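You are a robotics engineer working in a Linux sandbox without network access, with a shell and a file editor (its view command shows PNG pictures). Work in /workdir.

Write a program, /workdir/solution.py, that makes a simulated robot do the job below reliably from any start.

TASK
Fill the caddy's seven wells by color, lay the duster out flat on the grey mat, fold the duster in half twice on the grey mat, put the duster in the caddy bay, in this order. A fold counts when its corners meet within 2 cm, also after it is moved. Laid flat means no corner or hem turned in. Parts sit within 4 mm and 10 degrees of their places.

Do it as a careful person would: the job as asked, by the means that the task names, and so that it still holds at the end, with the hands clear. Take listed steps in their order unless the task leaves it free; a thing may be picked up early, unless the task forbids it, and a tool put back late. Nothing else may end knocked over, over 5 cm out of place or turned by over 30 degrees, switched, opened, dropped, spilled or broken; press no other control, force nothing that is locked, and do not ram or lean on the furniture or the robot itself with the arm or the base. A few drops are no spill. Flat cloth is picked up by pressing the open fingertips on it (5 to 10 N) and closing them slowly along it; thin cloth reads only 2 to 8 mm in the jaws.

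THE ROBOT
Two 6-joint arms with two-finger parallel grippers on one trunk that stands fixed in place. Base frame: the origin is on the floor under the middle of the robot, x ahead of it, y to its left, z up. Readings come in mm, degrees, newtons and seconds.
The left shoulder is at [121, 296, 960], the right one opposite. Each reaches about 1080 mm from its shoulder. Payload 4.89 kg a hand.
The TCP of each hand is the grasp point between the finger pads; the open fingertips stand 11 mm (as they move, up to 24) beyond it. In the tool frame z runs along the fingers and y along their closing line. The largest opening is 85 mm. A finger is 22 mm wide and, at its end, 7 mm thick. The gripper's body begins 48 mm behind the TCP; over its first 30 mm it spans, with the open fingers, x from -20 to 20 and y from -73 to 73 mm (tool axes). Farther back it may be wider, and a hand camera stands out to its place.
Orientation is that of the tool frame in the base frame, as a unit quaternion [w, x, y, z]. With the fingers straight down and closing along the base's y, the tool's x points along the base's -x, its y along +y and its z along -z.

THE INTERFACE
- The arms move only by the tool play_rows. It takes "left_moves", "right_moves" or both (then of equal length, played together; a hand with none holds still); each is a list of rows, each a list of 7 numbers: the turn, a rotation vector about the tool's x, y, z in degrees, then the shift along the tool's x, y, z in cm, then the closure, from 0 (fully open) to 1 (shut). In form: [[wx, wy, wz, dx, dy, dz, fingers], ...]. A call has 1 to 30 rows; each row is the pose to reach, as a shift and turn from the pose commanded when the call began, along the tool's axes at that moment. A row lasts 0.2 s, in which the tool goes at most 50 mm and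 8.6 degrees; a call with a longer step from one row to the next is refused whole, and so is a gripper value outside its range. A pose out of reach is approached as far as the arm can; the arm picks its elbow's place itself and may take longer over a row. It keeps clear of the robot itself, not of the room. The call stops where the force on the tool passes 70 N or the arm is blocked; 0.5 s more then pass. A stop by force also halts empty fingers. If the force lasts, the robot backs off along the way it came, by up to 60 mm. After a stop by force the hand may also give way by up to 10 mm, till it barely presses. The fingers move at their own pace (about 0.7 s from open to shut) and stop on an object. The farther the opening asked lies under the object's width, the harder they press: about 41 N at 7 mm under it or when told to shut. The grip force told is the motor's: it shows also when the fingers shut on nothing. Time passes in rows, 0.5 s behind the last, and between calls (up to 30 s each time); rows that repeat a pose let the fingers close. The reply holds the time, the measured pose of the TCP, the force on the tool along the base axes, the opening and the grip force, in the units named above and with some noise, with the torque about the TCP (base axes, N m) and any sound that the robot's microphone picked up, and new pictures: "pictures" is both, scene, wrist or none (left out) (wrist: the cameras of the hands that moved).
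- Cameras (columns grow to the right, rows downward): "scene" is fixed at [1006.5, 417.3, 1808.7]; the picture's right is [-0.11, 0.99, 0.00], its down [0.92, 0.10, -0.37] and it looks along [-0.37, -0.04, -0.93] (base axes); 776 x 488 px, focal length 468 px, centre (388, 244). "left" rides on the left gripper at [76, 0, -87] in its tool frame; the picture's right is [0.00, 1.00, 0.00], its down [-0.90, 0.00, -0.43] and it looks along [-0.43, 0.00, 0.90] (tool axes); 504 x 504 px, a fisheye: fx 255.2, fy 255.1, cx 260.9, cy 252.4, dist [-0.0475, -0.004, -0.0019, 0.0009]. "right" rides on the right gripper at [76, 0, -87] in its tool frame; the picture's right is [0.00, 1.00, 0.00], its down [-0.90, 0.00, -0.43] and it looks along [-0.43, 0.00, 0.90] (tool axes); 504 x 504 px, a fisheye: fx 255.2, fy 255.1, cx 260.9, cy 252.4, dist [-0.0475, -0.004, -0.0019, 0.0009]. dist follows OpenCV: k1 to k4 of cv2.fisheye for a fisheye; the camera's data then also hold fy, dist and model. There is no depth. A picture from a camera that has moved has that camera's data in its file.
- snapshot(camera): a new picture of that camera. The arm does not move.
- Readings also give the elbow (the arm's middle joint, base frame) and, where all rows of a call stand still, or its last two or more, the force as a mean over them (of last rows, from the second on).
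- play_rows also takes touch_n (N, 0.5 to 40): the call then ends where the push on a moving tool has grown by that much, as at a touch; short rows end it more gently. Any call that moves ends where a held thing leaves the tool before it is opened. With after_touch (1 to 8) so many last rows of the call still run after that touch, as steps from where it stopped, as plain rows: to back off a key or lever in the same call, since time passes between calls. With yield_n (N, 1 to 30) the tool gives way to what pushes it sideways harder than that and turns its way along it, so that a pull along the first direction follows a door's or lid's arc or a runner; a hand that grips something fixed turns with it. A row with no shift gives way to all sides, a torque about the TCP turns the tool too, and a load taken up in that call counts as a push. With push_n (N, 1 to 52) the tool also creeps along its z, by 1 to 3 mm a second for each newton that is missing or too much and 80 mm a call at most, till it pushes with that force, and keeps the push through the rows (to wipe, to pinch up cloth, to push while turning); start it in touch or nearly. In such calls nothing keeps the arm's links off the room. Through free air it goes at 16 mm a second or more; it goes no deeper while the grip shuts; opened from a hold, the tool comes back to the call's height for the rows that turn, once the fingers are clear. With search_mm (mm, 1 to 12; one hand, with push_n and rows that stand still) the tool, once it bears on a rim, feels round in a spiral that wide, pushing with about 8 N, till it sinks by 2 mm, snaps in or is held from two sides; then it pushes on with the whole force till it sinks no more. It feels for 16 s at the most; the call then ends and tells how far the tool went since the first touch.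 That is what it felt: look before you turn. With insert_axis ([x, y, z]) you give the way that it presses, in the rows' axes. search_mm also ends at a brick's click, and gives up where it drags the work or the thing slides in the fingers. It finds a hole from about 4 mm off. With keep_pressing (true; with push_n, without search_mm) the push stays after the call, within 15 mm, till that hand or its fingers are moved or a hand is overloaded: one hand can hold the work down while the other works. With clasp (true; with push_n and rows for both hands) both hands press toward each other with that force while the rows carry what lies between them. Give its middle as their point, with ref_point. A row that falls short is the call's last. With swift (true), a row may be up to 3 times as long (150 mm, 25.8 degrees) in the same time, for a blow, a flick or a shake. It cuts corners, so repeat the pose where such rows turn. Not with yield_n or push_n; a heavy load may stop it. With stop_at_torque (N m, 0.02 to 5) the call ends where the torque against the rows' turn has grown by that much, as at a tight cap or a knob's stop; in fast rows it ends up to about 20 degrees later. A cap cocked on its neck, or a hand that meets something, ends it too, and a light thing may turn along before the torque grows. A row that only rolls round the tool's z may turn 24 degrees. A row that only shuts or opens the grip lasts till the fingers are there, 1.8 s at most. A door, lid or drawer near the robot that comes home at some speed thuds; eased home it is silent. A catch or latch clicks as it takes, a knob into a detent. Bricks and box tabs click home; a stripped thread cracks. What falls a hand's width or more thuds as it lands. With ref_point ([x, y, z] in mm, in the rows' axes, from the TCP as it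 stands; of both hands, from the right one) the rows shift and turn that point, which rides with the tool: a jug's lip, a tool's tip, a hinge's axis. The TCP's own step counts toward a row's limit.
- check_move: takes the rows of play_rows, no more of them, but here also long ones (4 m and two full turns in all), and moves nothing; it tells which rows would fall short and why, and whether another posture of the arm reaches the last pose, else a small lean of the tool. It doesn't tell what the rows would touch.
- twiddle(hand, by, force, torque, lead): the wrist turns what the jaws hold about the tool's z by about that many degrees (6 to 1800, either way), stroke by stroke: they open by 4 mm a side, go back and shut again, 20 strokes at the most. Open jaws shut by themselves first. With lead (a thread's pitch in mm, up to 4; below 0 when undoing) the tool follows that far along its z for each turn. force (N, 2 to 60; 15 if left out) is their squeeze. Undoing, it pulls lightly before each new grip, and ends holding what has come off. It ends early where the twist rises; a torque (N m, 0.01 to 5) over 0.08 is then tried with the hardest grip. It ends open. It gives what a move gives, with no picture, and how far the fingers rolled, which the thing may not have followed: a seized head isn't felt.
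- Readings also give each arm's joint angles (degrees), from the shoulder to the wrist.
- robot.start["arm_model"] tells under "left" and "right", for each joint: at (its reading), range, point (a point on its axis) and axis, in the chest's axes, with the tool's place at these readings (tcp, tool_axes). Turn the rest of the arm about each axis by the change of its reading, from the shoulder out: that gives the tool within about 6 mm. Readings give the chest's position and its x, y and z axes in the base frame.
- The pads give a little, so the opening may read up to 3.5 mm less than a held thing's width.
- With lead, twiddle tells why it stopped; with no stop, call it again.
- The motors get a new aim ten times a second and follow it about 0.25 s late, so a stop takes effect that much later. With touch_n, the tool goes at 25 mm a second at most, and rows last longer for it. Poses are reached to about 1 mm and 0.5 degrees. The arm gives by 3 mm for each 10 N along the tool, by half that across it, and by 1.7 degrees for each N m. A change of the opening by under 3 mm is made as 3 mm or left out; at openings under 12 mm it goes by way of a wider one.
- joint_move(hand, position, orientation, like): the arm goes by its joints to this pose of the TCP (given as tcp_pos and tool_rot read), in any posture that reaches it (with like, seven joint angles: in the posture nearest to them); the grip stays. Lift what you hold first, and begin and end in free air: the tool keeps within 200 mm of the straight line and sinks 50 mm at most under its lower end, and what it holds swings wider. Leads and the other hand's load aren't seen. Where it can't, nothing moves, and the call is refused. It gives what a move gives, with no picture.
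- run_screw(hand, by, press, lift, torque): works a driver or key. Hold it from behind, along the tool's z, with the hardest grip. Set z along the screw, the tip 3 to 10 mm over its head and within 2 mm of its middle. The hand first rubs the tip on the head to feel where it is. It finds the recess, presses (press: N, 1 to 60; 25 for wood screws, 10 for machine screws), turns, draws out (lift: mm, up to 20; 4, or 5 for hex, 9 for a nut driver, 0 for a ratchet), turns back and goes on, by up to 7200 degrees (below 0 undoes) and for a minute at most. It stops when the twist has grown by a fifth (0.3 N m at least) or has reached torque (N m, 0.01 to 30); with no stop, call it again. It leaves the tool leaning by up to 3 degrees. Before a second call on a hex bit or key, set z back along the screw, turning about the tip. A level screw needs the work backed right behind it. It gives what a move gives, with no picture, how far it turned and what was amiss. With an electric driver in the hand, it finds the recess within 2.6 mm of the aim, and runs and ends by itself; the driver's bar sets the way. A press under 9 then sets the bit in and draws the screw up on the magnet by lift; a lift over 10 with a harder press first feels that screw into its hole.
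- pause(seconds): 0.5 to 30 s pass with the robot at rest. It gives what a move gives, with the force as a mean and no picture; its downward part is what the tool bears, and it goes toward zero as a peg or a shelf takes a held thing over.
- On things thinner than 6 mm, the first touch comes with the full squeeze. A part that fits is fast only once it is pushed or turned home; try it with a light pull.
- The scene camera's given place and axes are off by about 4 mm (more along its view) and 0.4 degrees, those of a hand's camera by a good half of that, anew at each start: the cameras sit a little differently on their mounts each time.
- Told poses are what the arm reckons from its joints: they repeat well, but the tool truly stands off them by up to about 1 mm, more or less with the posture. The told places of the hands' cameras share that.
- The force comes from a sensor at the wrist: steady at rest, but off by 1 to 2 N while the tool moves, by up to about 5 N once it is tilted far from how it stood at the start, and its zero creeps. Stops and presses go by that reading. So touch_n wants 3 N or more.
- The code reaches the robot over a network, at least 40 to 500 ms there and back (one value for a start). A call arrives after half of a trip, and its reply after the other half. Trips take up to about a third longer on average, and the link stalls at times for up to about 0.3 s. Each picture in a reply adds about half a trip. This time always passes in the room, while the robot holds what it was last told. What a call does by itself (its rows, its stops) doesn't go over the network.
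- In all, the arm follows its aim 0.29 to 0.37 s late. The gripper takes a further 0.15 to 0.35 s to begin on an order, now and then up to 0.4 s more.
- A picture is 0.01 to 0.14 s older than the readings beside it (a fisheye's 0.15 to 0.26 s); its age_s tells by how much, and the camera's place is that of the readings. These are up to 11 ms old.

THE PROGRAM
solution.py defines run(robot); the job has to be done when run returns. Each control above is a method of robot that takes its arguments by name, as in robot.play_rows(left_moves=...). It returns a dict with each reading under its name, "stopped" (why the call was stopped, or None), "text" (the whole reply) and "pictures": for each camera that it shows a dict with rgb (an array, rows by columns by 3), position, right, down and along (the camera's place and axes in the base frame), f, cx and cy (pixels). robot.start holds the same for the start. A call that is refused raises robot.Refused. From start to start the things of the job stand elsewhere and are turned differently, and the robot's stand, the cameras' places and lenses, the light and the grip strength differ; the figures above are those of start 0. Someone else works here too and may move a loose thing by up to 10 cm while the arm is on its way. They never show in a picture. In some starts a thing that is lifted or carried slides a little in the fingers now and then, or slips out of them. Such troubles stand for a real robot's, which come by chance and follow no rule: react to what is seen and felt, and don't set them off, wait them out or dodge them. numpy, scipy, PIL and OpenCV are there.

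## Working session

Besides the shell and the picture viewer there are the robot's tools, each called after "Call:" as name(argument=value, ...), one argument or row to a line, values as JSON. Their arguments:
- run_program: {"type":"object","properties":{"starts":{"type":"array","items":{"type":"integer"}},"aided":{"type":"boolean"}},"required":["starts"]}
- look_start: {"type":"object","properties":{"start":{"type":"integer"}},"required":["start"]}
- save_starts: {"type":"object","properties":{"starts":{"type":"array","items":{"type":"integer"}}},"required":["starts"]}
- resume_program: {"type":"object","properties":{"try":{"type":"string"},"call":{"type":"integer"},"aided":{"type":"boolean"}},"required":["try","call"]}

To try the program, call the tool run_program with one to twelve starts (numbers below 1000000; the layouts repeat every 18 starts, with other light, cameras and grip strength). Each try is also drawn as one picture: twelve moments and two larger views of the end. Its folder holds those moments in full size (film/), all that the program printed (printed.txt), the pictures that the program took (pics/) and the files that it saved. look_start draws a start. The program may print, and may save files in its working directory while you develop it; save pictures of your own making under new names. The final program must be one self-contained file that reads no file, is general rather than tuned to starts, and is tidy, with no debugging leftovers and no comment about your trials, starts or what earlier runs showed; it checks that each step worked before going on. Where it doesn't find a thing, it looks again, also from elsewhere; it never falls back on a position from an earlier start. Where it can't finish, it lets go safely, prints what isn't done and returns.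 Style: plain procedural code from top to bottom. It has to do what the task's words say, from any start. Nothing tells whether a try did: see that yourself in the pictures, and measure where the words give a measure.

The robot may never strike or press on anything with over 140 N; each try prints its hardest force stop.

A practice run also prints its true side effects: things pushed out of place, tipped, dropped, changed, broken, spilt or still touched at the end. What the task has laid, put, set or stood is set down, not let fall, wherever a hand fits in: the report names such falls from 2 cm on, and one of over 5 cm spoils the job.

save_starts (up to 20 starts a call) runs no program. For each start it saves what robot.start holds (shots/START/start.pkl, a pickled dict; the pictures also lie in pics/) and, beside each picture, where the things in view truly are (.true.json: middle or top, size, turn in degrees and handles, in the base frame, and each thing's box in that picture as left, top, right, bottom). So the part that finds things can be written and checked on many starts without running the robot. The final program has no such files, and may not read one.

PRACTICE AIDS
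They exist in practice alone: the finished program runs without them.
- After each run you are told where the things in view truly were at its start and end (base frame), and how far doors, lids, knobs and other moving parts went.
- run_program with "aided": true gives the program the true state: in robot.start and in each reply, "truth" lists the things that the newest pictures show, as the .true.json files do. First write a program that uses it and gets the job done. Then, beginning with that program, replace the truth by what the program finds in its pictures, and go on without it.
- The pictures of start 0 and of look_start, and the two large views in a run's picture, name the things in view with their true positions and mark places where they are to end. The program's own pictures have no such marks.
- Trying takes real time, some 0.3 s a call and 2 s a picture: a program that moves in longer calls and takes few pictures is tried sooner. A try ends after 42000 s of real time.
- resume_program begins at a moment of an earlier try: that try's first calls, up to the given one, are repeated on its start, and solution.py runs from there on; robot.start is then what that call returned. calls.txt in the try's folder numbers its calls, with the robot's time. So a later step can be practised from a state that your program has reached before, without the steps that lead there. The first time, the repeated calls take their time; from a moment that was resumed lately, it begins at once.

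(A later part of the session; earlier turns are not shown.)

```bash
cd /workdir/dev && cat see.py; sed -n 1,200p parts.py
```

```text
def project(pic, points):
    """Pixels of points given in the base frame."""
    d = np.asarray(points, float) - pic['position']
    x, y, z = d @ pic['right'], d @ pic['down'], d @ pic['along']
    if pic.get('model') == 'fisheye':
        r = np.hypot(x, y) + 1e-9
        t = np.arctan2(r, z)
        k = np.polyval([*pic['dist'][::-1], 1.0], t * t) * t / r
        k = np.where(t < 1.08, k, 1e3)
    else:
        k = 1.0 / np.maximum(z, 1e-3)
    return np.stack([pic['cx'] + pic['f'] * k * x, pic['cy'] + pic.get('fy', pic['f']) * k * y], -1)


def colours(pic, xy, z):
    """What the picture shows at a grid of places at height z; NaN out of view."""
    uv = project(pic, np.dstack([xy, np.broadcast_to(z, xy.shape[:2])])).astype(np.float32)
    return cv2.remap(pic['rgb'].astype(np.float32), uv[..., 0], uv[..., 1], cv2.INTER_LINEAR, borderValue=(np.nan,) * 3)


def tone(rgb):
    return np.log(rgb + 25.0)


def fit_ring(pic, centre, z, radius, slack=3.0):
    """Centre, radius and edge share of the round edge nearest to a guess."""
    centre = np.array(centre[:2], float)
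    rays = heading(np.arange(0, 360, 5.0)).T
    for reach in (slack, 1.5):
        radii = radius + np.arange(-reach - 0.5, reach + 0.6, 0.125)
        patch = np.nan_to_num(np.sqrt(colours(pic, centre + rays[:, None] * radii[None, :, None], z)))
        edge = np.linalg.norm(patch[:, 8:] - patch[:, :-8], axis=2)
        edge = cv2.GaussianBlur(edge, (7, 1), 1.5)
        found, strength = radii[4:-4][edge.argmax(1)], edge.max(1)
        A = np.column_stack([rays, np.ones(len(rays))])
        trust = np.minimum(strength / 1.0, 1.0)
        fit = np.array([0.0, 0.0, np.median(found)])
        for scale in (reach, 1.0, 0.5, 0.3, 0.3, 0.3):
            w = trust / (1 + ((A @ fit - found) / scale) ** 2) + 1e-6
            fit = np.linalg.lstsq(A * w[:, None], found * w, rcond=None)[0]
        centre, radius = centre + fit[:2], fit[2]
    return centre, radius, float(np.mean((abs(A @ fit - found) < 0.6) & (strength > 0.25)))


def plan_grid(centre, half, step, yaw=0.0):
    """Places of a top view's pixels: columns along the frame's x, rows along its y."""
    xs, ys = (np.arange(-round(h / step), round(h / step) + 1) * step for h in half)
    return np.asarray(centre[:2], float) + np.dstack(np.meshgrid(xs, ys)) @ axes(yaw)


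def contrast(image, blur):
    """Light and dark against the surroundings, from -1 to 1; 0 out of view."""
    grey = tone(image.mean(2))
    seen = np.isfinite(grey).astype(np.float32)
    grey = np.nan_to_num(grey)
    around = cv2.GaussianBlur(grey, (0, 0), blur) / (cv2.GaussianBlur(seen, (0, 0), blur) + 1e-6)
    return (np.tanh((grey - around) / 0.15) * seen).astype(np.float32)


def best_match(field, grid, pattern, yaws):
    """Score, place and turn at which a pattern fits a top view best."""
    side = int(np.hypot(*pattern.shape)) // 2
    middle = (np.array(pattern.shape[::-1]) - 1) / 2
    best = (-1.0, None, None)
    for yaw in yaws:
        A = axes(yaw).T
        turned = cv2.warpAffine(pattern, np.column_stack([A, side - A @ middle]), (2 * side + 1, 2 * side + 1))
        score = cv2.filter2D(field, -1, turned, borderType=cv2.BORDER_CONSTANT) / np.sum(pattern ** 2)
        spot = np.unravel_index(score.argmax(), score.shape)
        best = max(best, (float(score[spot]), grid[spot], float(yaw)), key=lambda b: b[0])
    return best


def mat_edges(pic, centre, yaw, slack):
    """Points on the mat's outline near a guess of it, with the outward direction there."""
    along = np.linspace(-0.9, 0.9, 30)
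    sides = np.array([[1.0, 0.0], [0.0, 1.0], [-1.0, 0.0], [0.0, -1.0]])
    spots = np.concatenate([(side + along[:, None] * side[::-1]) * MAT_HALF for side in sides]) @ axes(yaw) + centre
    outward = np.repeat(sides, len(along), axis=0)
    steps = np.arange(-slack - 3, slack + 3.1, 0.5)
    strip = colours(pic, spots[:, None] + (outward @ axes(yaw))[:, None] * steps[None, :, None], MAT_TOP).mean(2)
    rise = cv2.GaussianBlur(np.nan_to_num(strip[:, 12:] - strip[:, :-12]), (9, 1), 2.0)
    good = (rise.max(1) > 25) & np.isfinite(strip).all(1)
    return (spots + outward @ axes(yaw) * steps[6:-6][rise.argmax(1)][:, None])[good], outward[good]


def fit_mat(pic, centre, yaw):
    """The mat's middle and turn from its outline, and the share of the outline that fits."""
    for slack in (14.0, 6.0):
        points, outward = mat_edges(pic, centre, yaw, slack)
        if len(points) < 20:
            return centre, yaw, 0.0
        miss = lambda v: np.sum((points - v[:2]) @ axes(v[2]).T * outward, 1) - abs(outward) @ MAT_HALF * v[3]
        fit = least_squares(miss, [*centre, yaw, 1.0], loss='cauchy', f_scale=1.5).x
        centre, yaw = fit[:2], fit[2]
    return centre, yaw, np.sum(abs(miss(fit)) < 2.5) / 120


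def find_mat(pic):
    grid = plan_grid((750.0, 150.0), (600.0, 800.0), 6.0)
    drawn = np.where((abs(plan_grid((0, 0), MAT_HALF + 36, 6.0)) < MAT_HALF).all(2), 60.0, 160.0)
    _, centre, yaw = best_match(contrast(colours(pic, grid, MAT_TOP), 3.0), grid, contrast(drawn[..., None], 3.0), np.arange(0, 180, 3))
    return fit_mat(pic, centre, yaw if heading(yaw + 90.0) @ centre > 0 else yaw - 180.0)


def without_hand(pic):
    """A hand camera's picture with the rows that show the fingers blanked."""
    rgb = pic['rgb'].astype(np.float32)
    rgb[int(pic['cy']) + 14:] = np.nan
    return {**pic, 'rgb': rgb}


def true_up(hand, pic):
    """Corrects the hand camera's sideways place by the seam between the shut fingers."""
    p, R = pose(hand)
    across, along = np.meshgrid(np.arange(-12.0, 12.0, 0.1), np.arange(-2.0, 16.0))
    points = p + np.dstack([np.full_like(across, 11.0), across, along]) @ R.T
    profile = ndimage.gaussian_filter1d(tone(colours(pic, points[..., :2], points[..., 2])).mean((0, 2)), 3.0)
    dip = np.minimum(profile[:-50], profile[50:]) - profile[25:-25]
    if dip.max() > 0.12:
        S['lens_shift'][hand][0] -= across[0, 25 + dip.argmax()]
    log('true_up', hand, dip.max().round(2), S['lens_shift']) #DBG


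def colour_gap(a, b, shade=0.4):
    """Difference of two tones, in which light and shade count by this share only."""
    d = a - b
    return np.linalg.norm(d - (1.0 - shade) * d.mean(-1, keepdims=True), axis=-1)


# ---------------------------------------------------------------- the caddy

POT, STICK = 19.5, 9.5                     # radii
PART_HEIGHT = {POT: 52.0, STICK: 50.0}
DECK, RIM, WELL_FLOOR = 740.0, 745.0, 726.0
WELLS = [(POT, np.array([x, 41.0])) for x in (-68.0, 0.0, 68.0)] + [(STICK, np.array([x, -23.0])) for x in (-75.0, -25.0, 25.0, 75.0)]
LABEL_GAP = {POT: 32.3, STICK: 23.0}       # from a well toward the bay
DECK_HALF = np.array([99.0, 68.0])
BAY_HALF = 93.0
BAY = np.array([0.0, -154.0])              # places on the caddy are told from the middle of its deck
LIFT = 64.0                                # carries a part over the others


def on_caddy(spot):
    centre, yaw = S['caddy']
    return centre + spot @ axes(yaw)


def over_caddy(places, spare=0.0):
    centre, yaw = S['caddy']
    local = (places - centre) @ axes(yaw).T
    return (abs(local[..., 0]) < DECK_HALF[0] + spare) & (local[..., 1] < DECK_HALF[1] + spare) & (local[..., 1] > BAY[1] - DECK_HALF[0] - spare)


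def near_wells(spare):
    grid = plan_grid((0, 0), DECK_HALF, 2.5)
    return np.any([dist(grid, spot) < radius + spare for radius, spot in WELLS], axis=0)


def find_caddy(pic, centre, half):
    """Score, middle and turn of the deck: by its empty wells at first, later by its labels and grain."""
    grid = plan_grid(centre, half, 2.5)
    pattern = S.get('deck', contrast(np.where(near_wells(0.5), 25.0, 120.0)[..., None], 5.0))
    field = contrast(colours(pic, grid, DECK), 5.0)
    yaw = best_match(field, grid, pattern, np.arange(0, 360, 5))[2]
    return best_match(field, grid, pattern, yaw + np.arange(-4, 5))


def sight_caddy(hand):
    """Finds the caddy with the hand's camera, looking round its last known place."""
    for shift in [(0.0, 0.0), (-60.0, 0.0), (0.0, 80.0), (0.0, -80.0), (-160.0, 0.0)]:
        spot = S['caddy'][0] + shift
        pic = look_from(hand, spot, 1000.0)
        score, centre, yaw = find_caddy(without_hand(pic), spot, (240.0, 240.0))
        log('sight_caddy', round(score, 2), centre, yaw) #DBG
        if score > 0.4:
            S['caddy'] = centre, yaw
            if dist(centre, spot) < 75.0:
                return pic
    raise Trouble('the caddy is not to be seen')


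def read_caddy(hand):
    """Measures the empty deck, corrects the camera's place along its view by the deck's size, and reads the labels' colours."""
    for attempt in range(6):
        pic = sight_caddy(hand)
        rings = [fit_ring(pic, on_caddy(spot), DECK, radius + 0.5, 5.0) for radius, spot in WELLS]
        good = [(ring[0], spot) for ring, (_, spot) in zip(rings, WELLS) if ring[2] > 0.65]
        if len(good) < 4:
            S['caddy'] = S['caddy'][0] + 30.0 * heading(120.0 * attempt), S['caddy'][1]
            continue
        seen, drawn = (np.array([complex(*g[k]) for g in good]) for k in (0, 1))
        scale, shift = np.polyfit(drawn, seen, 1)
        S['caddy'] = centre, yaw = np.array([shift.real, shift.imag]), np.degrees(np.angle(scale))
        too_high = (pic['position'][2] - DECK) * (1.0 - 1.0 / abs(scale))
        S['lens_shift'][hand][2] -= too_high / pic['along'][2]
        log('read_caddy', len(good), centre, round(yaw, 2), round(too_high, 1)) #DBG
        if abs(too_high) < 1.0:
            break
    else:
        raise Trouble('the wells are not to be made out')
    S['deck'] = contrast(colours(pic, plan_grid(centre, DECK_HALF, 2.5, yaw), DECK), 5.0) * ~near_wells(7.0)
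    borders = plan_grid((0, 0), (18.0, 6.5), 0.5)[[0, 1, -2, -1]]
    S['labels'] = [tone(np.nanmedian(colours(pic, on_caddy(spot - [0.0, LABEL_GAP[radius]] + borders), DECK), axis=(0, 1))) for radius, spot in WELLS]
    log('labels', (np.exp(S['labels']) - 25).round().astype(int).tolist()) #DBG


def label_gap(tones, k):
    return 1.5 * np.percentile(colour_gap(tones, S['labels'][k], 0.17), 35)


def matches(tones, k, allowance):
    """Whether some tones are those of well k's label rather than of another well of its size."""
    gaps = [label_gap(tones, j) if well[0] == WELLS[k][0] else np.inf for j, well in enumerate(WELLS)]
    log('  colour', k, np.round(gaps, 2)) #DBG
    return gaps[k] <= min(gaps) + allowance and gaps[k] < 0.6


def top_tones(pic, xy, z, radius):
    return np.nan_to_num(tone(colours(pic, plan_grid(xy, (radius / 2, radius / 2), 1.0), z)))


def unfilled_wells(hand):
    pic = sight_caddy(hand)
    return {k for k, (radius, spot) in enumerate(WELLS)
            if not matches(top_tones(pic, on_caddy(spot), WELL_FLOOR + PART_HEIGHT[radius], radius), k, 0.15)}


# ---------------------------------------------------------------- finding the parts

def outline(pic, centre, axis, radius):
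    """Points just inside and just outside a part's outline, as the camera casts it on the level of its middle."""
    side = unit(np.cross(axis, [0.3, 0.5, 0.8]))
    ring = radius * heading(np.arange(0.0, 360.0, 15.0)).T @ [side, np.cross(axis, side)]
    rays = centre - pic['position'] + np.concatenate([ring + axis * PART_HEIGHT[radius] / 2, ring - axis * PART_HEIGHT[radius] / 2])
    cast = rays[:, :2] / rays[:, 2:] * (centre - pic['position'])[2] + (pic['position'] - centre)[:2]
    hull = cv2.convexHull(np.float32(cast))[:, 0]
    hull = np.vstack([hull, hull[:1]])
    run = np.r_[0.0, np.cumsum(dist(hull[1:], hull[:-1]))]
    points = np.column_stack([np.interp(np.arange(32) / 32 * run[-1], run, c) for c in hull.T])
    outward = (np.roll(points, -1, 0) - np.roll(points, 1, 0))[:, ::-1] * [1.0, -1.0]
    outward /= np.linalg.norm(outward, axis=1, keepdims=True)
    return np.concatenate([points - 3.0 * outward, points + 2.2 * outward, 0.4 * points[::2]])


def outline_fit(pic, spots, z, axis, radius):
    """How well a part's outline follows edges of the picture at each of some close places, and the tones inside it."""
    seen = tone(colours(pic, spots[:, None] + outline(pic, at(spots.mean(0), z), axis, radius), z))
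    inner, outer = seen[:, :32], seen[:, 32:64]
    along = sum(np.minimum(colour_gap(side, np.roll(side, 1, 1)), colour_gap(side, np.roll(side, -1, 1))) for side in (inner, outer))
    edges = np.nan_to_num(np.maximum(colour_gap(inner, outer) - along, 0.0))
    return np.tanh(edges / 0.12).mean(1), np.nan_to_num(np.concatenate([inner, seen[:, 64:]], 1))


def find_parts(pic, centre, half, radius, lying, before=None):
    """Likely parts of one size in a stretch of the bench: fit, place, tones and the bearing of a lying one.
    What looks the same in an earlier picture counts for less."""
    z = TABLE + (radius if lying else PART_HEIGHT[radius] / 2)
    axis = lambda yaw: at(heading(yaw), 0.0) if lying else UP
    found = []
    for tile in plan_grid(centre, half, 39.0).reshape(-1, 2):
        spots = plan_grid(tile, (18.0, 18.0), 3.0).reshape(-1, 2)
        for yaw in range(0, 180, 15) if lying else [0]:
            fit = outline_fit(pic, spots, z, axis(yaw), radius)[0]
            found.append((fit.max(), spots[fit.argmax()], yaw))
    parts = []
    for rough, spot, yaw in sorted(found, key=lambda f: -f[0]):
        if rough > 0.4 and (spot < WALLS - radius + 8.0).all() and all(dist(spot, part[1]) > 1.5 * radius for part in parts):
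            spots = plan_grid(spot, (4.0, 4.0), 1.0).reshape(-1, 2)
            fits = [(*outline_fit(pic, spots, z, axis(a), radius), a) for a in (yaw + np.arange(-10, 11, 2.5) if lying else [0])]
            fit, own, yaw = max(fits, key=lambda f: f[0].max())
            best = fit.argmax()
            stale = before is not None and np.median(abs(outline_fit(before, spots, z, axis(yaw), radius)[1] - own)[best].max(1)) < 0.1
            parts.append((float(fit[best]) - 0.4 * stale, spots[best], own[best], yaw))
    return parts


def place_parts(pic, spot, wanted, before, duds):
    """The likeliest place of each wanted part in a picture of the bench, and whether it has fallen over."""
    taken = [on_caddy(well) for k, (_, well) in enumerate(WELLS) if k not in wanted]
    seen = []
    for radius in {WELLS[k][0] for k in wanted}:
        seen += [(radius, False, *part) for part in find_parts(pic, spot, (280.0, 240.0), radius, False) if not over_caddy(part[1])]
        if before:
            seen += [(radius, True, fit - 0.05 - 0.2 * over_caddy(xy), xy, own, yaw)
                     for fit, xy, own, yaw in find_parts(pic, spot, (240.0, 200.0), radius, True, before) if all(dist(xy, t) > 22.0 for t in taken)]
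    cost = np.array([[label_gap(own, k) - fit if radius == WELLS[k][0] and all(j != k or dist(xy, dud) > 20.0 for j, dud in duds) else 9.0
                      for radius, _, fit, xy, own, _ in seen] + [-0.25] * len(wanted) for k in wanted])
    log('survey', len(seen), [(wanted[i], '|_'[seen[j][1]], seen[j][3].round().astype(int).tolist(), round(cost[i, j], 2), round(min([c for c, s in zip(cost[i], seen) if dist(s[3], seen[j][3]) > 30] + [0]), 2)) for i, j in zip(*linear_sum_assignment(cost)) if j < len(seen)]) #DBG
    return {wanted[i]: (seen[j][3], seen[j][1]) for i, j in zip(*linear_sum_assignment(cost)) if j < len(seen)}


def see_part(pic, k, xy):
    """Part k from close above: its place and, if it lies on its side, its bearing. None if it isn't there."""
    radius = WELLS[k][0]
    top = TABLE + PART_HEIGHT[radius]
    spots = plan_grid(xy, (14.0, 14.0), 1.0).reshape(-1, 2)
    middle, size, clear = fit_ring(pic, spots[outline_fit(pic, spots, (TABLE + top) / 2, UP, radius)[0].argmax()], top, radius - 0.4, 2.5)
    log(' close', middle, round(size, 1), round(clear, 2)) #DBG
    stands = clear > 0.55 and abs(size - radius + 0.4) < 1.3 and matches(top_tones(pic, middle, top, radius), k, 0.05)
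    if not (stands and clear > 0.75):
        for fit, place, own, yaw in sorted(find_parts(pic, xy, (0.0, 0.0), radius, True), key=lambda part: -part[0]):
            log(' lying', round(fit, 2), place, yaw) #DBG
            if fit > 0.6 + 0.2 * over_caddy(place) and matches(own, k, 0.1):
                return place, yaw
    return (middle, None) if stands else None


# ---------------------------------------------------------------- handling the parts

def holding_pose(xy, top, R):
    """The TCP's place where the pads hold an upright part just under its top."""
    return at(xy, top - 8.0) - 10.0 * R[:, 2]


def finger_room(xy, yaw, half_width, others):
    """Least gap between the opened fingers at a part and its neighbours."""
    gap = 99.0
    for spot, size in others:
        along, across = axes(yaw) @ (spot - xy)
        gap = min(gap, np.hypot(along - np.clip(along, -24.0, 12.0), max(abs(abs(across) - half_width - 13.0) - 5.0, 0.0)) - size)
    return gap


def grip_cost(free, gap):
    return max(0.0, 20.0 - free) + 100 * (free < 0) + 3 * max(0.0, 8.0 - gap) + 50 * (gap < 1)
```

```bash
cd /workdir/dev; sed -n 200,430p parts.py; cat st.py; cat ed1.py
```

```text
def plan_carry(hand, k, xy, others, tilts=(35.0, 27.0, 43.0), sides=(True, False)):
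    """Headings of the tool at the part and at its well, and the tilt that it keeps between them."""
    radius, well = WELLS[k][0], on_caddy(WELLS[k][1])
    plans = []
    for tilt in tilts:
        best = {}
        for at_well, spot in enumerate((xy, well)):
            for yaw in np.arange(0.0, 360.0, 6.0):
                R = reach_rot(yaw, tilt)
                p = holding_pose(spot, TABLE + PART_HEIGHT[radius], R)
                roll = posture(hand, p, R)[1]
                free = min(margin(hand, p + shift, R) for shift in (0.0 * UP, LIFT * UP - at_well * at(3 * radius * heading(yaw), 0.0)))
                cost = abs(abs(roll) - 140.0) / 10 + grip_cost(free, 99.0 if at_well else finger_room(xy, yaw, radius, others))
                best[at_well, roll > 0] = min(best.get((at_well, roll > 0), (np.inf, 0.0)), (cost, yaw))
        plans += [(best[0, side][0] + best[1, side][0] + abs(tilt - 35.0) / 2 + 6 * (not side), best[0, side][1], best[1, side][1], tilt) for side in sides]
    log(' plan', k, np.round(min(plans), 1)) #DBG
    return min(plans)[1:]


def holds(hand, size):
    return abs(width(hand) - size) < 5.0


def set_down(hand, p, R, opening):
    """Lowers what the hand holds till it bears, lets go and rises."""
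    move(hand, (at(p, pose(hand)[0][2]), R), (p + 22.0 * UP, R), speed=120.0)
    move(hand, (p - 6.0 * UP, R, None, 8), touch_n=4.0)
    move(hand, (None, None, opening, 4))
    move(hand, (p + LIFT * UP, R), speed=110.0)


def pick_part(hand, radius, xy, R):
    """Grips the standing part under the hand and lifts it over the others."""
    p = holding_pose(xy, TABLE + PART_HEIGHT[radius], R)
    move(hand, (p + 34.0 * UP, R, 2 * radius + 16.0))
    if move(hand, (p, R), touch_n=6.0):
        move(hand, (None, None, 0.0))
        if not holds(hand, 2 * radius):
            move(hand, (None, None, width(hand) + 12.0))
    move(hand, (p + LIFT * UP, R), speed=110.0)
    return S['opening'][hand] == 0.0 and holds(hand, 2 * radius)


def sight_well(hand, k, yaw, R):
    """Brings the held part up to well k and measures the well's middle; None if it isn't where it was."""
    radius, spot = WELLS[k]
    travel(hand, holding_pose(on_caddy(spot) - (10.0 + 2.6 * radius) * heading(yaw), TABLE + PART_HEIGHT[radius], R) + LIFT * UP, R, speed=160.0)
    if not holds(hand, 2 * radius):
        return None
    well, size, clear = fit_ring(look(hand), on_caddy(spot), DECK, radius + 0.4, 5.0)
    log(' well', well - on_caddy(spot), round(size, 2), round(clear, 2)) #DBG
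    if clear < 0.65 or abs(size - radius - 0.3) > 1.0:
        return None
    S['caddy'] = well - spot @ axes(S['caddy'][1]), S['caddy'][1]
    return well


def seat_part(hand, radius, well, yaw, R):
    """Lowers the held part into a well, trying round the aim where it meets the rim."""
    for shift in [(0.0, 0.0)] + [r * heading(yaw + a) for r in (1.2, 2.4) for a in (0, 180, 60, 240, 120, 300)]:
        p = holding_pose(well + shift, TABLE + PART_HEIGHT[radius], R)
        move(hand, (at(p, pose(hand)[0][2]), R), (at(p, min(pose(hand)[0][2], p[2] + RIM - TABLE + 12.0)), R), (None, None, None, 2), speed=120.0)
        if not holds(hand, 2 * radius):
            return False
        move(hand, (p + 2.0 * UP, R, None, 10), touch_n=4.0)
        foot = pose(hand)[0][2] - p[2] + TABLE
        log(' peck', np.round(shift, 1), round(foot, 1), width(hand)) #DBG
        if foot < RIM - 7.0 and holds(hand, 2 * radius):
            move(hand, (None, None, 2 * radius + 14.0, 3))
            move(hand, (p + LIFT * UP, R), speed=110.0)
            return True
        move(hand, (pose(hand)[0] + 6.0 * UP, R))
    move(hand, (p + LIFT * UP, R), speed=110.0)
    return False


def lying_pose(xy, level, R, opening):
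    """The TCP's place with the lowest corner of the pads just above the bench under a lying part."""
    corner = finger_length(opening) * R[:, 2] - 11.0 * np.clip(2.0 * R[2, 0], -1.0, 1.0) * R[:, 0]
    return at(xy - corner[:2], level + 1.5 - finger_length(opening) * R[2, 2] + 11.0 * abs(R[2, 0]))


def grip_lying(hand, xy, R, size, spare):
    """Feels down to whatever a lying part rests on, grips the part and lifts it."""
    p = lying_pose(xy, TABLE, R, size)
    travel(hand, p + 75.0 * UP, R, size + spare)
    move(hand, (p + 50.0 * UP, R))
    move(hand, (p - 8.0 * UP, R, None, 12), touch_n=4.0)
    move(hand, (pose(hand)[0] + 3.0 * UP, R))
    move(hand, (None, None, 0.0))
    move(hand, (pose(hand)[0] + 60.0 * UP, R), speed=100.0)
    return holds(hand, size)


def lid_end(pic, xy, yaw):
    """+1 if a lying pot's lid, which is wider than its body, points along `yaw`, else -1."""
    widths = []
    for end in (1.0, -1.0):
        grid = plan_grid(xy + 20.0 * end * heading(yaw), (2.5, POT + 5.0), 0.25, yaw)
        profile = np.nan_to_num(np.sqrt(colours(pic, grid, MAT_TOP + POT))).mean(1)
        edge = np.linalg.norm(profile[6:] - profile[:-6], axis=1)
        widths.append(len(edge) - 40 + edge[-40:].argmax() - edge[:40].argmax())
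    log(' lid', np.array(widths) / 4) #DBG
    return 1.0 if widths[0] >= widths[1] else -1.0


def plan_lying_grip(hand, radius, xy, yaw, others):
    """Turn from the part's bearing, tilt and width of a grip that fits beside the neighbours: across the part or by its ends."""
    if not over_caddy(xy):
        rim = plan_grid(on_caddy(BAY * 0.6), (100.0, 160.0), 10.0, S['caddy'][1])
        others = others + [(spot, 2.0) for spot in np.concatenate([rim[0], rim[-1], rim[:, 0], rim[:, -1]]) if dist(spot, xy) < 90.0]
    grips = []
    for square in (0.0, 90.0, 180.0, 270.0):
        size = PART_HEIGHT[radius] if square % 180 else 2 * radius
        for askew in (0.0, 12.0, -12.0, 22.0, -22.0):
            gap = finger_room(xy, yaw + square + askew, size / 2 + abs(askew) / 4, others)
            for tilt in np.arange(-24.0, 43.0, 6.0):
                R = reach_rot(yaw + square + askew, tilt)
                p = lying_pose(xy, TABLE, R, size)
                free = min(margin(hand, p, R), margin(hand, p + 75.0 * UP, R))
                grips.append((grip_cost(free, gap) + abs(tilt) / 4 + abs(askew) / 2 + size / 8, square, askew, tilt, size))
    log(' lying grip', np.round(min(grips), 1)) #DBG
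    return min(grips)[1:]


def stand_up(hand, k, xy, yaw, top_end, others):
    """Takes a fallen part to the mat and stands it up there; tells its place, or None if the fingers lost it."""
    radius = WELLS[k][0]
    square, askew, tilt, size = plan_lying_grip(hand, radius, xy, yaw, others)
    if not grip_lying(hand, xy, reach_rot(yaw + square + askew, tilt), size, 14.0 + abs(askew) / 2):
        return None
    spot = np.clip(shoulder(hand)[:2], -MAT_HALF + 130.0, MAT_HALF - 130.0)
    across = bearing(spot - shoulder(hand)[:2]) - 100.0
    roll = posture(hand, *pose(hand))[1]
    turns = [(a, reach_rot(a + square, tilt)) for a in (across, across + 180.0)]
    laid, R = min(turns, key=lambda t: abs(posture(hand, at(spot, 800.0), t[1])[1] - roll) + 999 * (margin(hand, at(spot, 800.0), t[1]) < 0))
    p = lying_pose(spot, MAT_TOP, R, size)
    travel(hand, at(p, max(pose(hand)[0][2], p[2] + 60.0)), R, speed=160.0)
    if not holds(hand, size):
        return None
    set_down(hand, p, R, size + 14.0)

    pic = look_from(hand, spot, 900.0, 85.0)
    seen = see_part(pic, k, spot)
    if seen is None or seen[1] is None:
        return None
    xy, yaw = seen
    top_end = lid_end(pic, xy, yaw) if radius == POT else top_end * np.sign(heading(yaw) @ heading(laid))
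    down = yaw + 90.0 + 90.0 * top_end
    R = reach_rot(down, 45.0)
    if not grip_lying(hand, xy - 4.0 * heading(down), R, 2 * radius, 14.0):
        return None
    middle = R.T @ (at(xy, MAT_TOP + radius + 60.0) - pose(hand)[0])
    R = reach_rot(down, -45.0)
    move(hand, (at(xy, MAT_TOP + PART_HEIGHT[radius] / 2 + 45.0) - R @ middle, R, None, 14))
    if not holds(hand, 2 * radius):
        return None
    set_down(hand, at(xy, MAT_TOP + PART_HEIGHT[radius] / 2) - R @ middle, R, 2 * radius + 20.0)
    return xy


def carry_to_well(hand, k, xy, R, well_yaw, tilt):
    """Takes a standing part to its well and seats it; where that fails, the hand ends empty."""
    radius = WELLS[k][0]
    if not pick_part(hand, radius, xy, R):
        return False
    if dbg_drop(hand, k): return False #DBG
    for _ in range(3):
        well = sight_well(hand, k, well_yaw, reach_rot(well_yaw, tilt))
        if well is not None or not holds(hand, 2 * radius):
            break
        sight_caddy(hand)
        well_yaw = plan_carry(hand, k, xy, [], [tilt], [posture(hand, *pose(hand))[1] > 0])[1]
    if well is not None and seat_part(hand, radius, well, well_yaw, reach_rot(well_yaw, tilt)):
        return True
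    if holds(hand, 2 * radius):
        travel(hand, holding_pose(xy, TABLE + PART_HEIGHT[radius], R) + LIFT * UP, R, speed=160.0)
        set_down(hand, holding_pose(xy, TABLE + PART_HEIGHT[radius], R), R, 2 * radius + 16.0)
    return False


def fill_wells(hand):
    true_up(hand, look_from(hand, S['caddy'][0], 1000.0, 0.0))
    read_caddy(hand)
    wanted, places, duds, fell_from, before = set(range(len(WELLS))), {}, [], {}, None
    between = (S['caddy'][0] + [MAT_HALF[0] - 60.0, MAT_HALF[1] + 60.0]) / 2
    views = [between + shift for shift in [(0, 0), (0, 0), (0, -200), (-220, -200), (120, 40), (-200, 0), (160, -220), (0, 60)] * 2]
    view = 0
    for _ in range(70):
        if not places:
            wanted = wanted or unfilled_wells(hand)
            if not wanted or view == len(views):
                break
            pic = without_hand(look_from(hand, views[view], 1090.0, 0.0))
            places = place_parts(pic, views[view], sorted(wanted), before, duds)
            before, view, duds = before or pic, view + 1, duds if places else []
            continue
        k = min(places, key=lambda j: dist(places[j][0], shoulder(hand)) + 999 * places[j][1] * (1 - 2 * over_caddy(places[j][0])))
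        radius, xy = WELLS[k][0], places.pop(k)[0]
        others = [(spot, 25.0 if fallen else WELLS[j][0]) for j, (spot, fallen) in places.items()]
        pick_yaw, well_yaw, tilt = plan_carry(hand, k, xy, others)
        R = reach_rot(pick_yaw, tilt)
        travel(hand, holding_pose(xy, TABLE + PART_HEIGHT[radius], R) + LIFT * UP, R, 2 * radius + 36.0)
        seen = see_part(look(hand), k, xy)
        if seen is None:
            duds.append((k, xy))
            continue
        xy, lying = seen
        if lying is None:
            dbg_part(xy, R) #DBG
            fell_from[k] = xy
            if carry_to_well(hand, k, xy, R, well_yaw, tilt):
                wanted.remove(k)
                view = 1
                continue
        else:
            stood = stand_up(hand, k, xy, lying, np.sign(heading(lying) @ (xy - fell_from.get(k, xy)) + 1e-6), others)
            if stood is not None:
                places[k] = stood, False
                dbg_parts() #DBG
                continue
        duds = [(k, xy)] if lying is not None else []
        places, view = {}, 1
        log('LOST', k, pose(hand)[0], width(hand)); dbg_parts() #DBG
    if wanted:
        raise Trouble('%d of the wells are not filled' % len(wanted))
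# st.py RUN [starts]: one line per start
import sys,glob,re,numpy as np
run=sys.argv[1]
fs=sorted(glob.glob('/workdir/runs/%s_start*/log.txt'%run),key=lambda f:int(re.search(r'start(\d+)',f)[1]))
for f in fs:
    s=re.search(r'start(\d+)',f)[1]
    if len(sys.argv)>2 and s not in sys.argv[2:]: continue
    L=open(f).read().split('WELLS')[-1].split('\n'); out=[]
    for l in L:
        w=l.split()
        if len(w)<2: continue
        if w[1]=='TRUE' and w[2] in('survey','stowed','packet') and 'open' in l:
            o=float(re.search(r'open ([\d.]+)',l)[1]); p,a=re.search(r'pairs (\d+) all (\d+)',l).groups()
            t='%s%d'%({'survey':'','stowed':'B','packet':'P'}[w[2]],round(o*100))+('/a'+a if int(a)<80 else '/p'+p if int(p)<70 and o<.6 else '')
            if not out or out[-1]!=t: out.append(t)
        elif w[1]=='drag': out.append('d')
        elif w[1]=='lay': out.append('L'+w[2]+('' if w[-1]=='True' else 'n'))
        elif w[1]=='flat?':
            v=re.findall(r'\[([^\]]*)\]',l); out[-1]+='(%d)'%max(map(float,v[1].split()))
        elif w[1]=='fold': out.append('F')
        elif w[1]=='overhang': out.append('R%d'%float(w[2]))
        elif w[1]=='taken': out.append('t'+'|'.join(x for x in w[-2:] if float(x)<20))
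        elif w[1]=='scooped': out.append('s'+w[2])
        elif w[1] in('LOST','TROUBLE','SHORT'): out.append(w[1])
        elif w[1].startswith('#'): out.append(' '.join(w[1:]))
    print(s,'D' if int(s)%18 in(0,2,4,5,8,11,13,17) else 'H',' '.join(out)[:int(__import__('os').environ.get('W',330))])
import re
s=open('cloth.py').read()
def rep(a,b,n=1):
    global s
    assert s.count(a)>=1,a
    s=s.replace(a,b) if n==0 else s.replace(a,b,n)
def repfun(name,new):
    global s
    m=re.search(r'^def %s\(.*?(?=^\n\n(?:def |# ---)|\Z)'%name,s,re.S|re.M)
    assert m,name
    s=s[:m.start()]+new.strip('\n')+'\n'+s[m.end():]
```

```bash
cd /workdir/dev; cat sv.py wv.py lib.py; ls ../runs/124_*/ ../runs/124_*/pics; cat ../runs/124_*/log.txt
```

```text
# sv.py cols size RUN:start:first:last ... : ortho views of scene pictures
import sys,os
from lib import *
cols,size=int(sys.argv[1]),int(sys.argv[2]); ims=[]
for a in sys.argv[3:]:
    a=[int(v) for v in a.split(':')]+[0,9999]; run='/workdir/runs/%03d_start%d'%(a[0],a[1]); fake(a[1])
    last=None
    for f in pics(run,'scene'):
        n=int(f.split('/')[-1].split('_')[0])
        if not max(a[2],4)<=n<=(a[3] if len(a)>4 and a[3] else 9999): continue
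        g=plan_grid((10,-25),(245,245),490/size)[::-1]
        im=np.nan_to_num(colours(bpic(f),g,724.)).astype(np.uint8)[:size,:size].copy()
        if last is not None and np.abs(cv2.blur(im,(9,9)).astype(int)-last).max()<14: continue
        last=cv2.blur(im,(9,9)).astype(int)
        cv2.putText(im,'%d:%d'%(a[1],n),(2,14),0,0.5,(255,0,0),1); ims.append(im)
while len(ims)%cols: ims.append(ims[0]*0)
cv2.imwrite('/workdir/my/a.png',np.vstack([np.hstack(ims[i:i+cols]) for i in range(0,len(ims),cols)])[...,::-1]); print(len(ims))
# wv.py cols size RUN:start:n,n,n ... : raw pictures
import sys,glob,cv2,numpy as np
cols,size=int(sys.argv[1]),int(sys.argv[2]); ims=[]
for a in sys.argv[3:]:
    r,s,ns=a.split(':')
    ns=range(*map(int,ns.split('-'))) if '-' in ns else map(int,ns.split(','))
    for n in ns:
        for f in glob.glob('/workdir/runs/%03d_start%s/pics/%03d_*.png'%(int(r),s,n)):
            im=cv2.imread(f)
            if 'scene' in f and len(a.split('-'))>1: continue
            im=cv2.resize(im[:,144:632] if 'scene' in f else im[20:420,55:455],(size,size),interpolation=cv2.INTER_AREA)
            cv2.putText(im,s+':'+f.split('/')[-1][:-4],(2,14),0,0.5,(0,0,255),1); ims.append(im)
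while len(ims)%cols: ims.append(ims[0]*0)
cv2.imwrite('/workdir/my/a.png',np.vstack([np.hstack(ims[i:i+cols]) for i in range(0,len(ims),cols)])); print(len(ims))
import sys,glob,re
sys.path.insert(0,'/workdir/dev')
from util import load_start,truth,load_pic,ortho,save,grid
for _f in ('core','kin','see','parts','cloth'): exec(open('/workdir/dev/%s.py'%_f).read())
np.set_printoptions(precision=2,suppress=True,linewidth=170)
def matframe(i):
    m=[x for x in truth(i%18) if x['name']=='grey mat'][0]; c=np.array(m['top'][:2]); E=np.array([heading(m['yaw']),heading(m['yaw']+90)])
    return (lambda x,y: c+np.array([x,y])@E),(lambda p:E@(np.array(p[:2])-c)),c,m['yaw']
def pics(run,kind='wrist'):
    fs=sorted(glob.glob(run+'/pics/*.png'),key=lambda f:int(f.split('/')[-1].split('_')[0]))
    return [f for f in fs if ('scene' in f)==(kind=='scene') and not f.split('/')[-1].startswith('000')]
class Fake: pass
def fake(i,bench=True):
    r=Fake(); r.start=load_start(i%18); S.clear(); begin(r)
    if bench:
        _,_,c,yaw=matframe(i); S['origin']=at(c,0); S['bench']=turn(UP,-yaw)
    return r
def bpic(f): return placed(load_pic(f))
def log(*a): print(*a)
np.set_printoptions(legacy='1.25')
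../runs/124_start133/:
calls.txt
film
film.png
log.txt
pics
printed.txt
solution.py

../runs/124_start133/pics:
147_scene.json
147_scene.png
148_scene.json
148_scene.png
149_scene.json
149_scene.png
152_right.json
152_right.png
160_right.json
160_right.png
162_right.json
162_right.png
166_right.json
166_right.png
170_right.json
170_right.png
179_right.json
179_right.png
 304 WELLS {'pin': 30.0, 'push': 16.0, 'post': 25.0}
 304 TRUE survey (-30,-204,3) (-26,-202,2) (-23,-207,1) (-30,-203,1) top 18.0 open 0.26 pairs 5 all 8 w 15.9 16.5
 317 close 0.248 [145.9 151.3 151.2 146.5] [[119, -213], [126, -67], [-25, -56], [-28, -207]]
 317 stow [ 508. -112.] 0.0 True
 317 TRUE packet (-30,-204,3) (-26,-202,2) (-23,-207,1) (-30,-203,1) top 18.0 open 0.26 pairs 5 all 8 w 15.9 0.0
 325   pressed 2.2 [-0.2  2.8 15.5] [0.32 0.1  0.01]
 328   scooped 4.1 [ 1.9 11.3 13.7] 
 330 TRUE scooped (-28,-202,4) (-24,-202,3) (-23,-209,2) (-31,-203,1) top 20.0 open 0.23 pairs 7 all 10 w 15.9 3.5
 333 TRUE hanging (-27,-140,45) (-8,-133,35) (4,-129,8) (0,-119,12) top 178.0 open 0.07 pairs 22 all 49 w 15.9 3.5
 342 TRUE down (446,-35,7) (443,-42,8) (417,-43,5) (424,-41,5) top 34.0 open 0.26 pairs 7 all 30 w 15.9 3.5
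 347 TRUE # released (448,-35,7) (443,-42,7) (417,-43,5) (424,-41,5) top 21.0 open 0.28 pairs 8 all 32 w 15.9 25.9
 370 bay [-98.   -83.79] [57.97 84.95]
 370 TRUE stowed (425,-36,15) (423,-42,18) (415,-43,6) (415,-41,4) top 25.0 open 0.26 pairs 6 all 16 w 15.9 0.0
 370 folded? 0.273 [ 1.9  4.2  5.9 16.2] [3.2 2.2 7.4 5.5] 4.9
 370 END 238.9802803993225
```

```bash
cd /workdir/dev; python3 wv.py 2 600 124:133:162,166,170,179
```

```text
4
```

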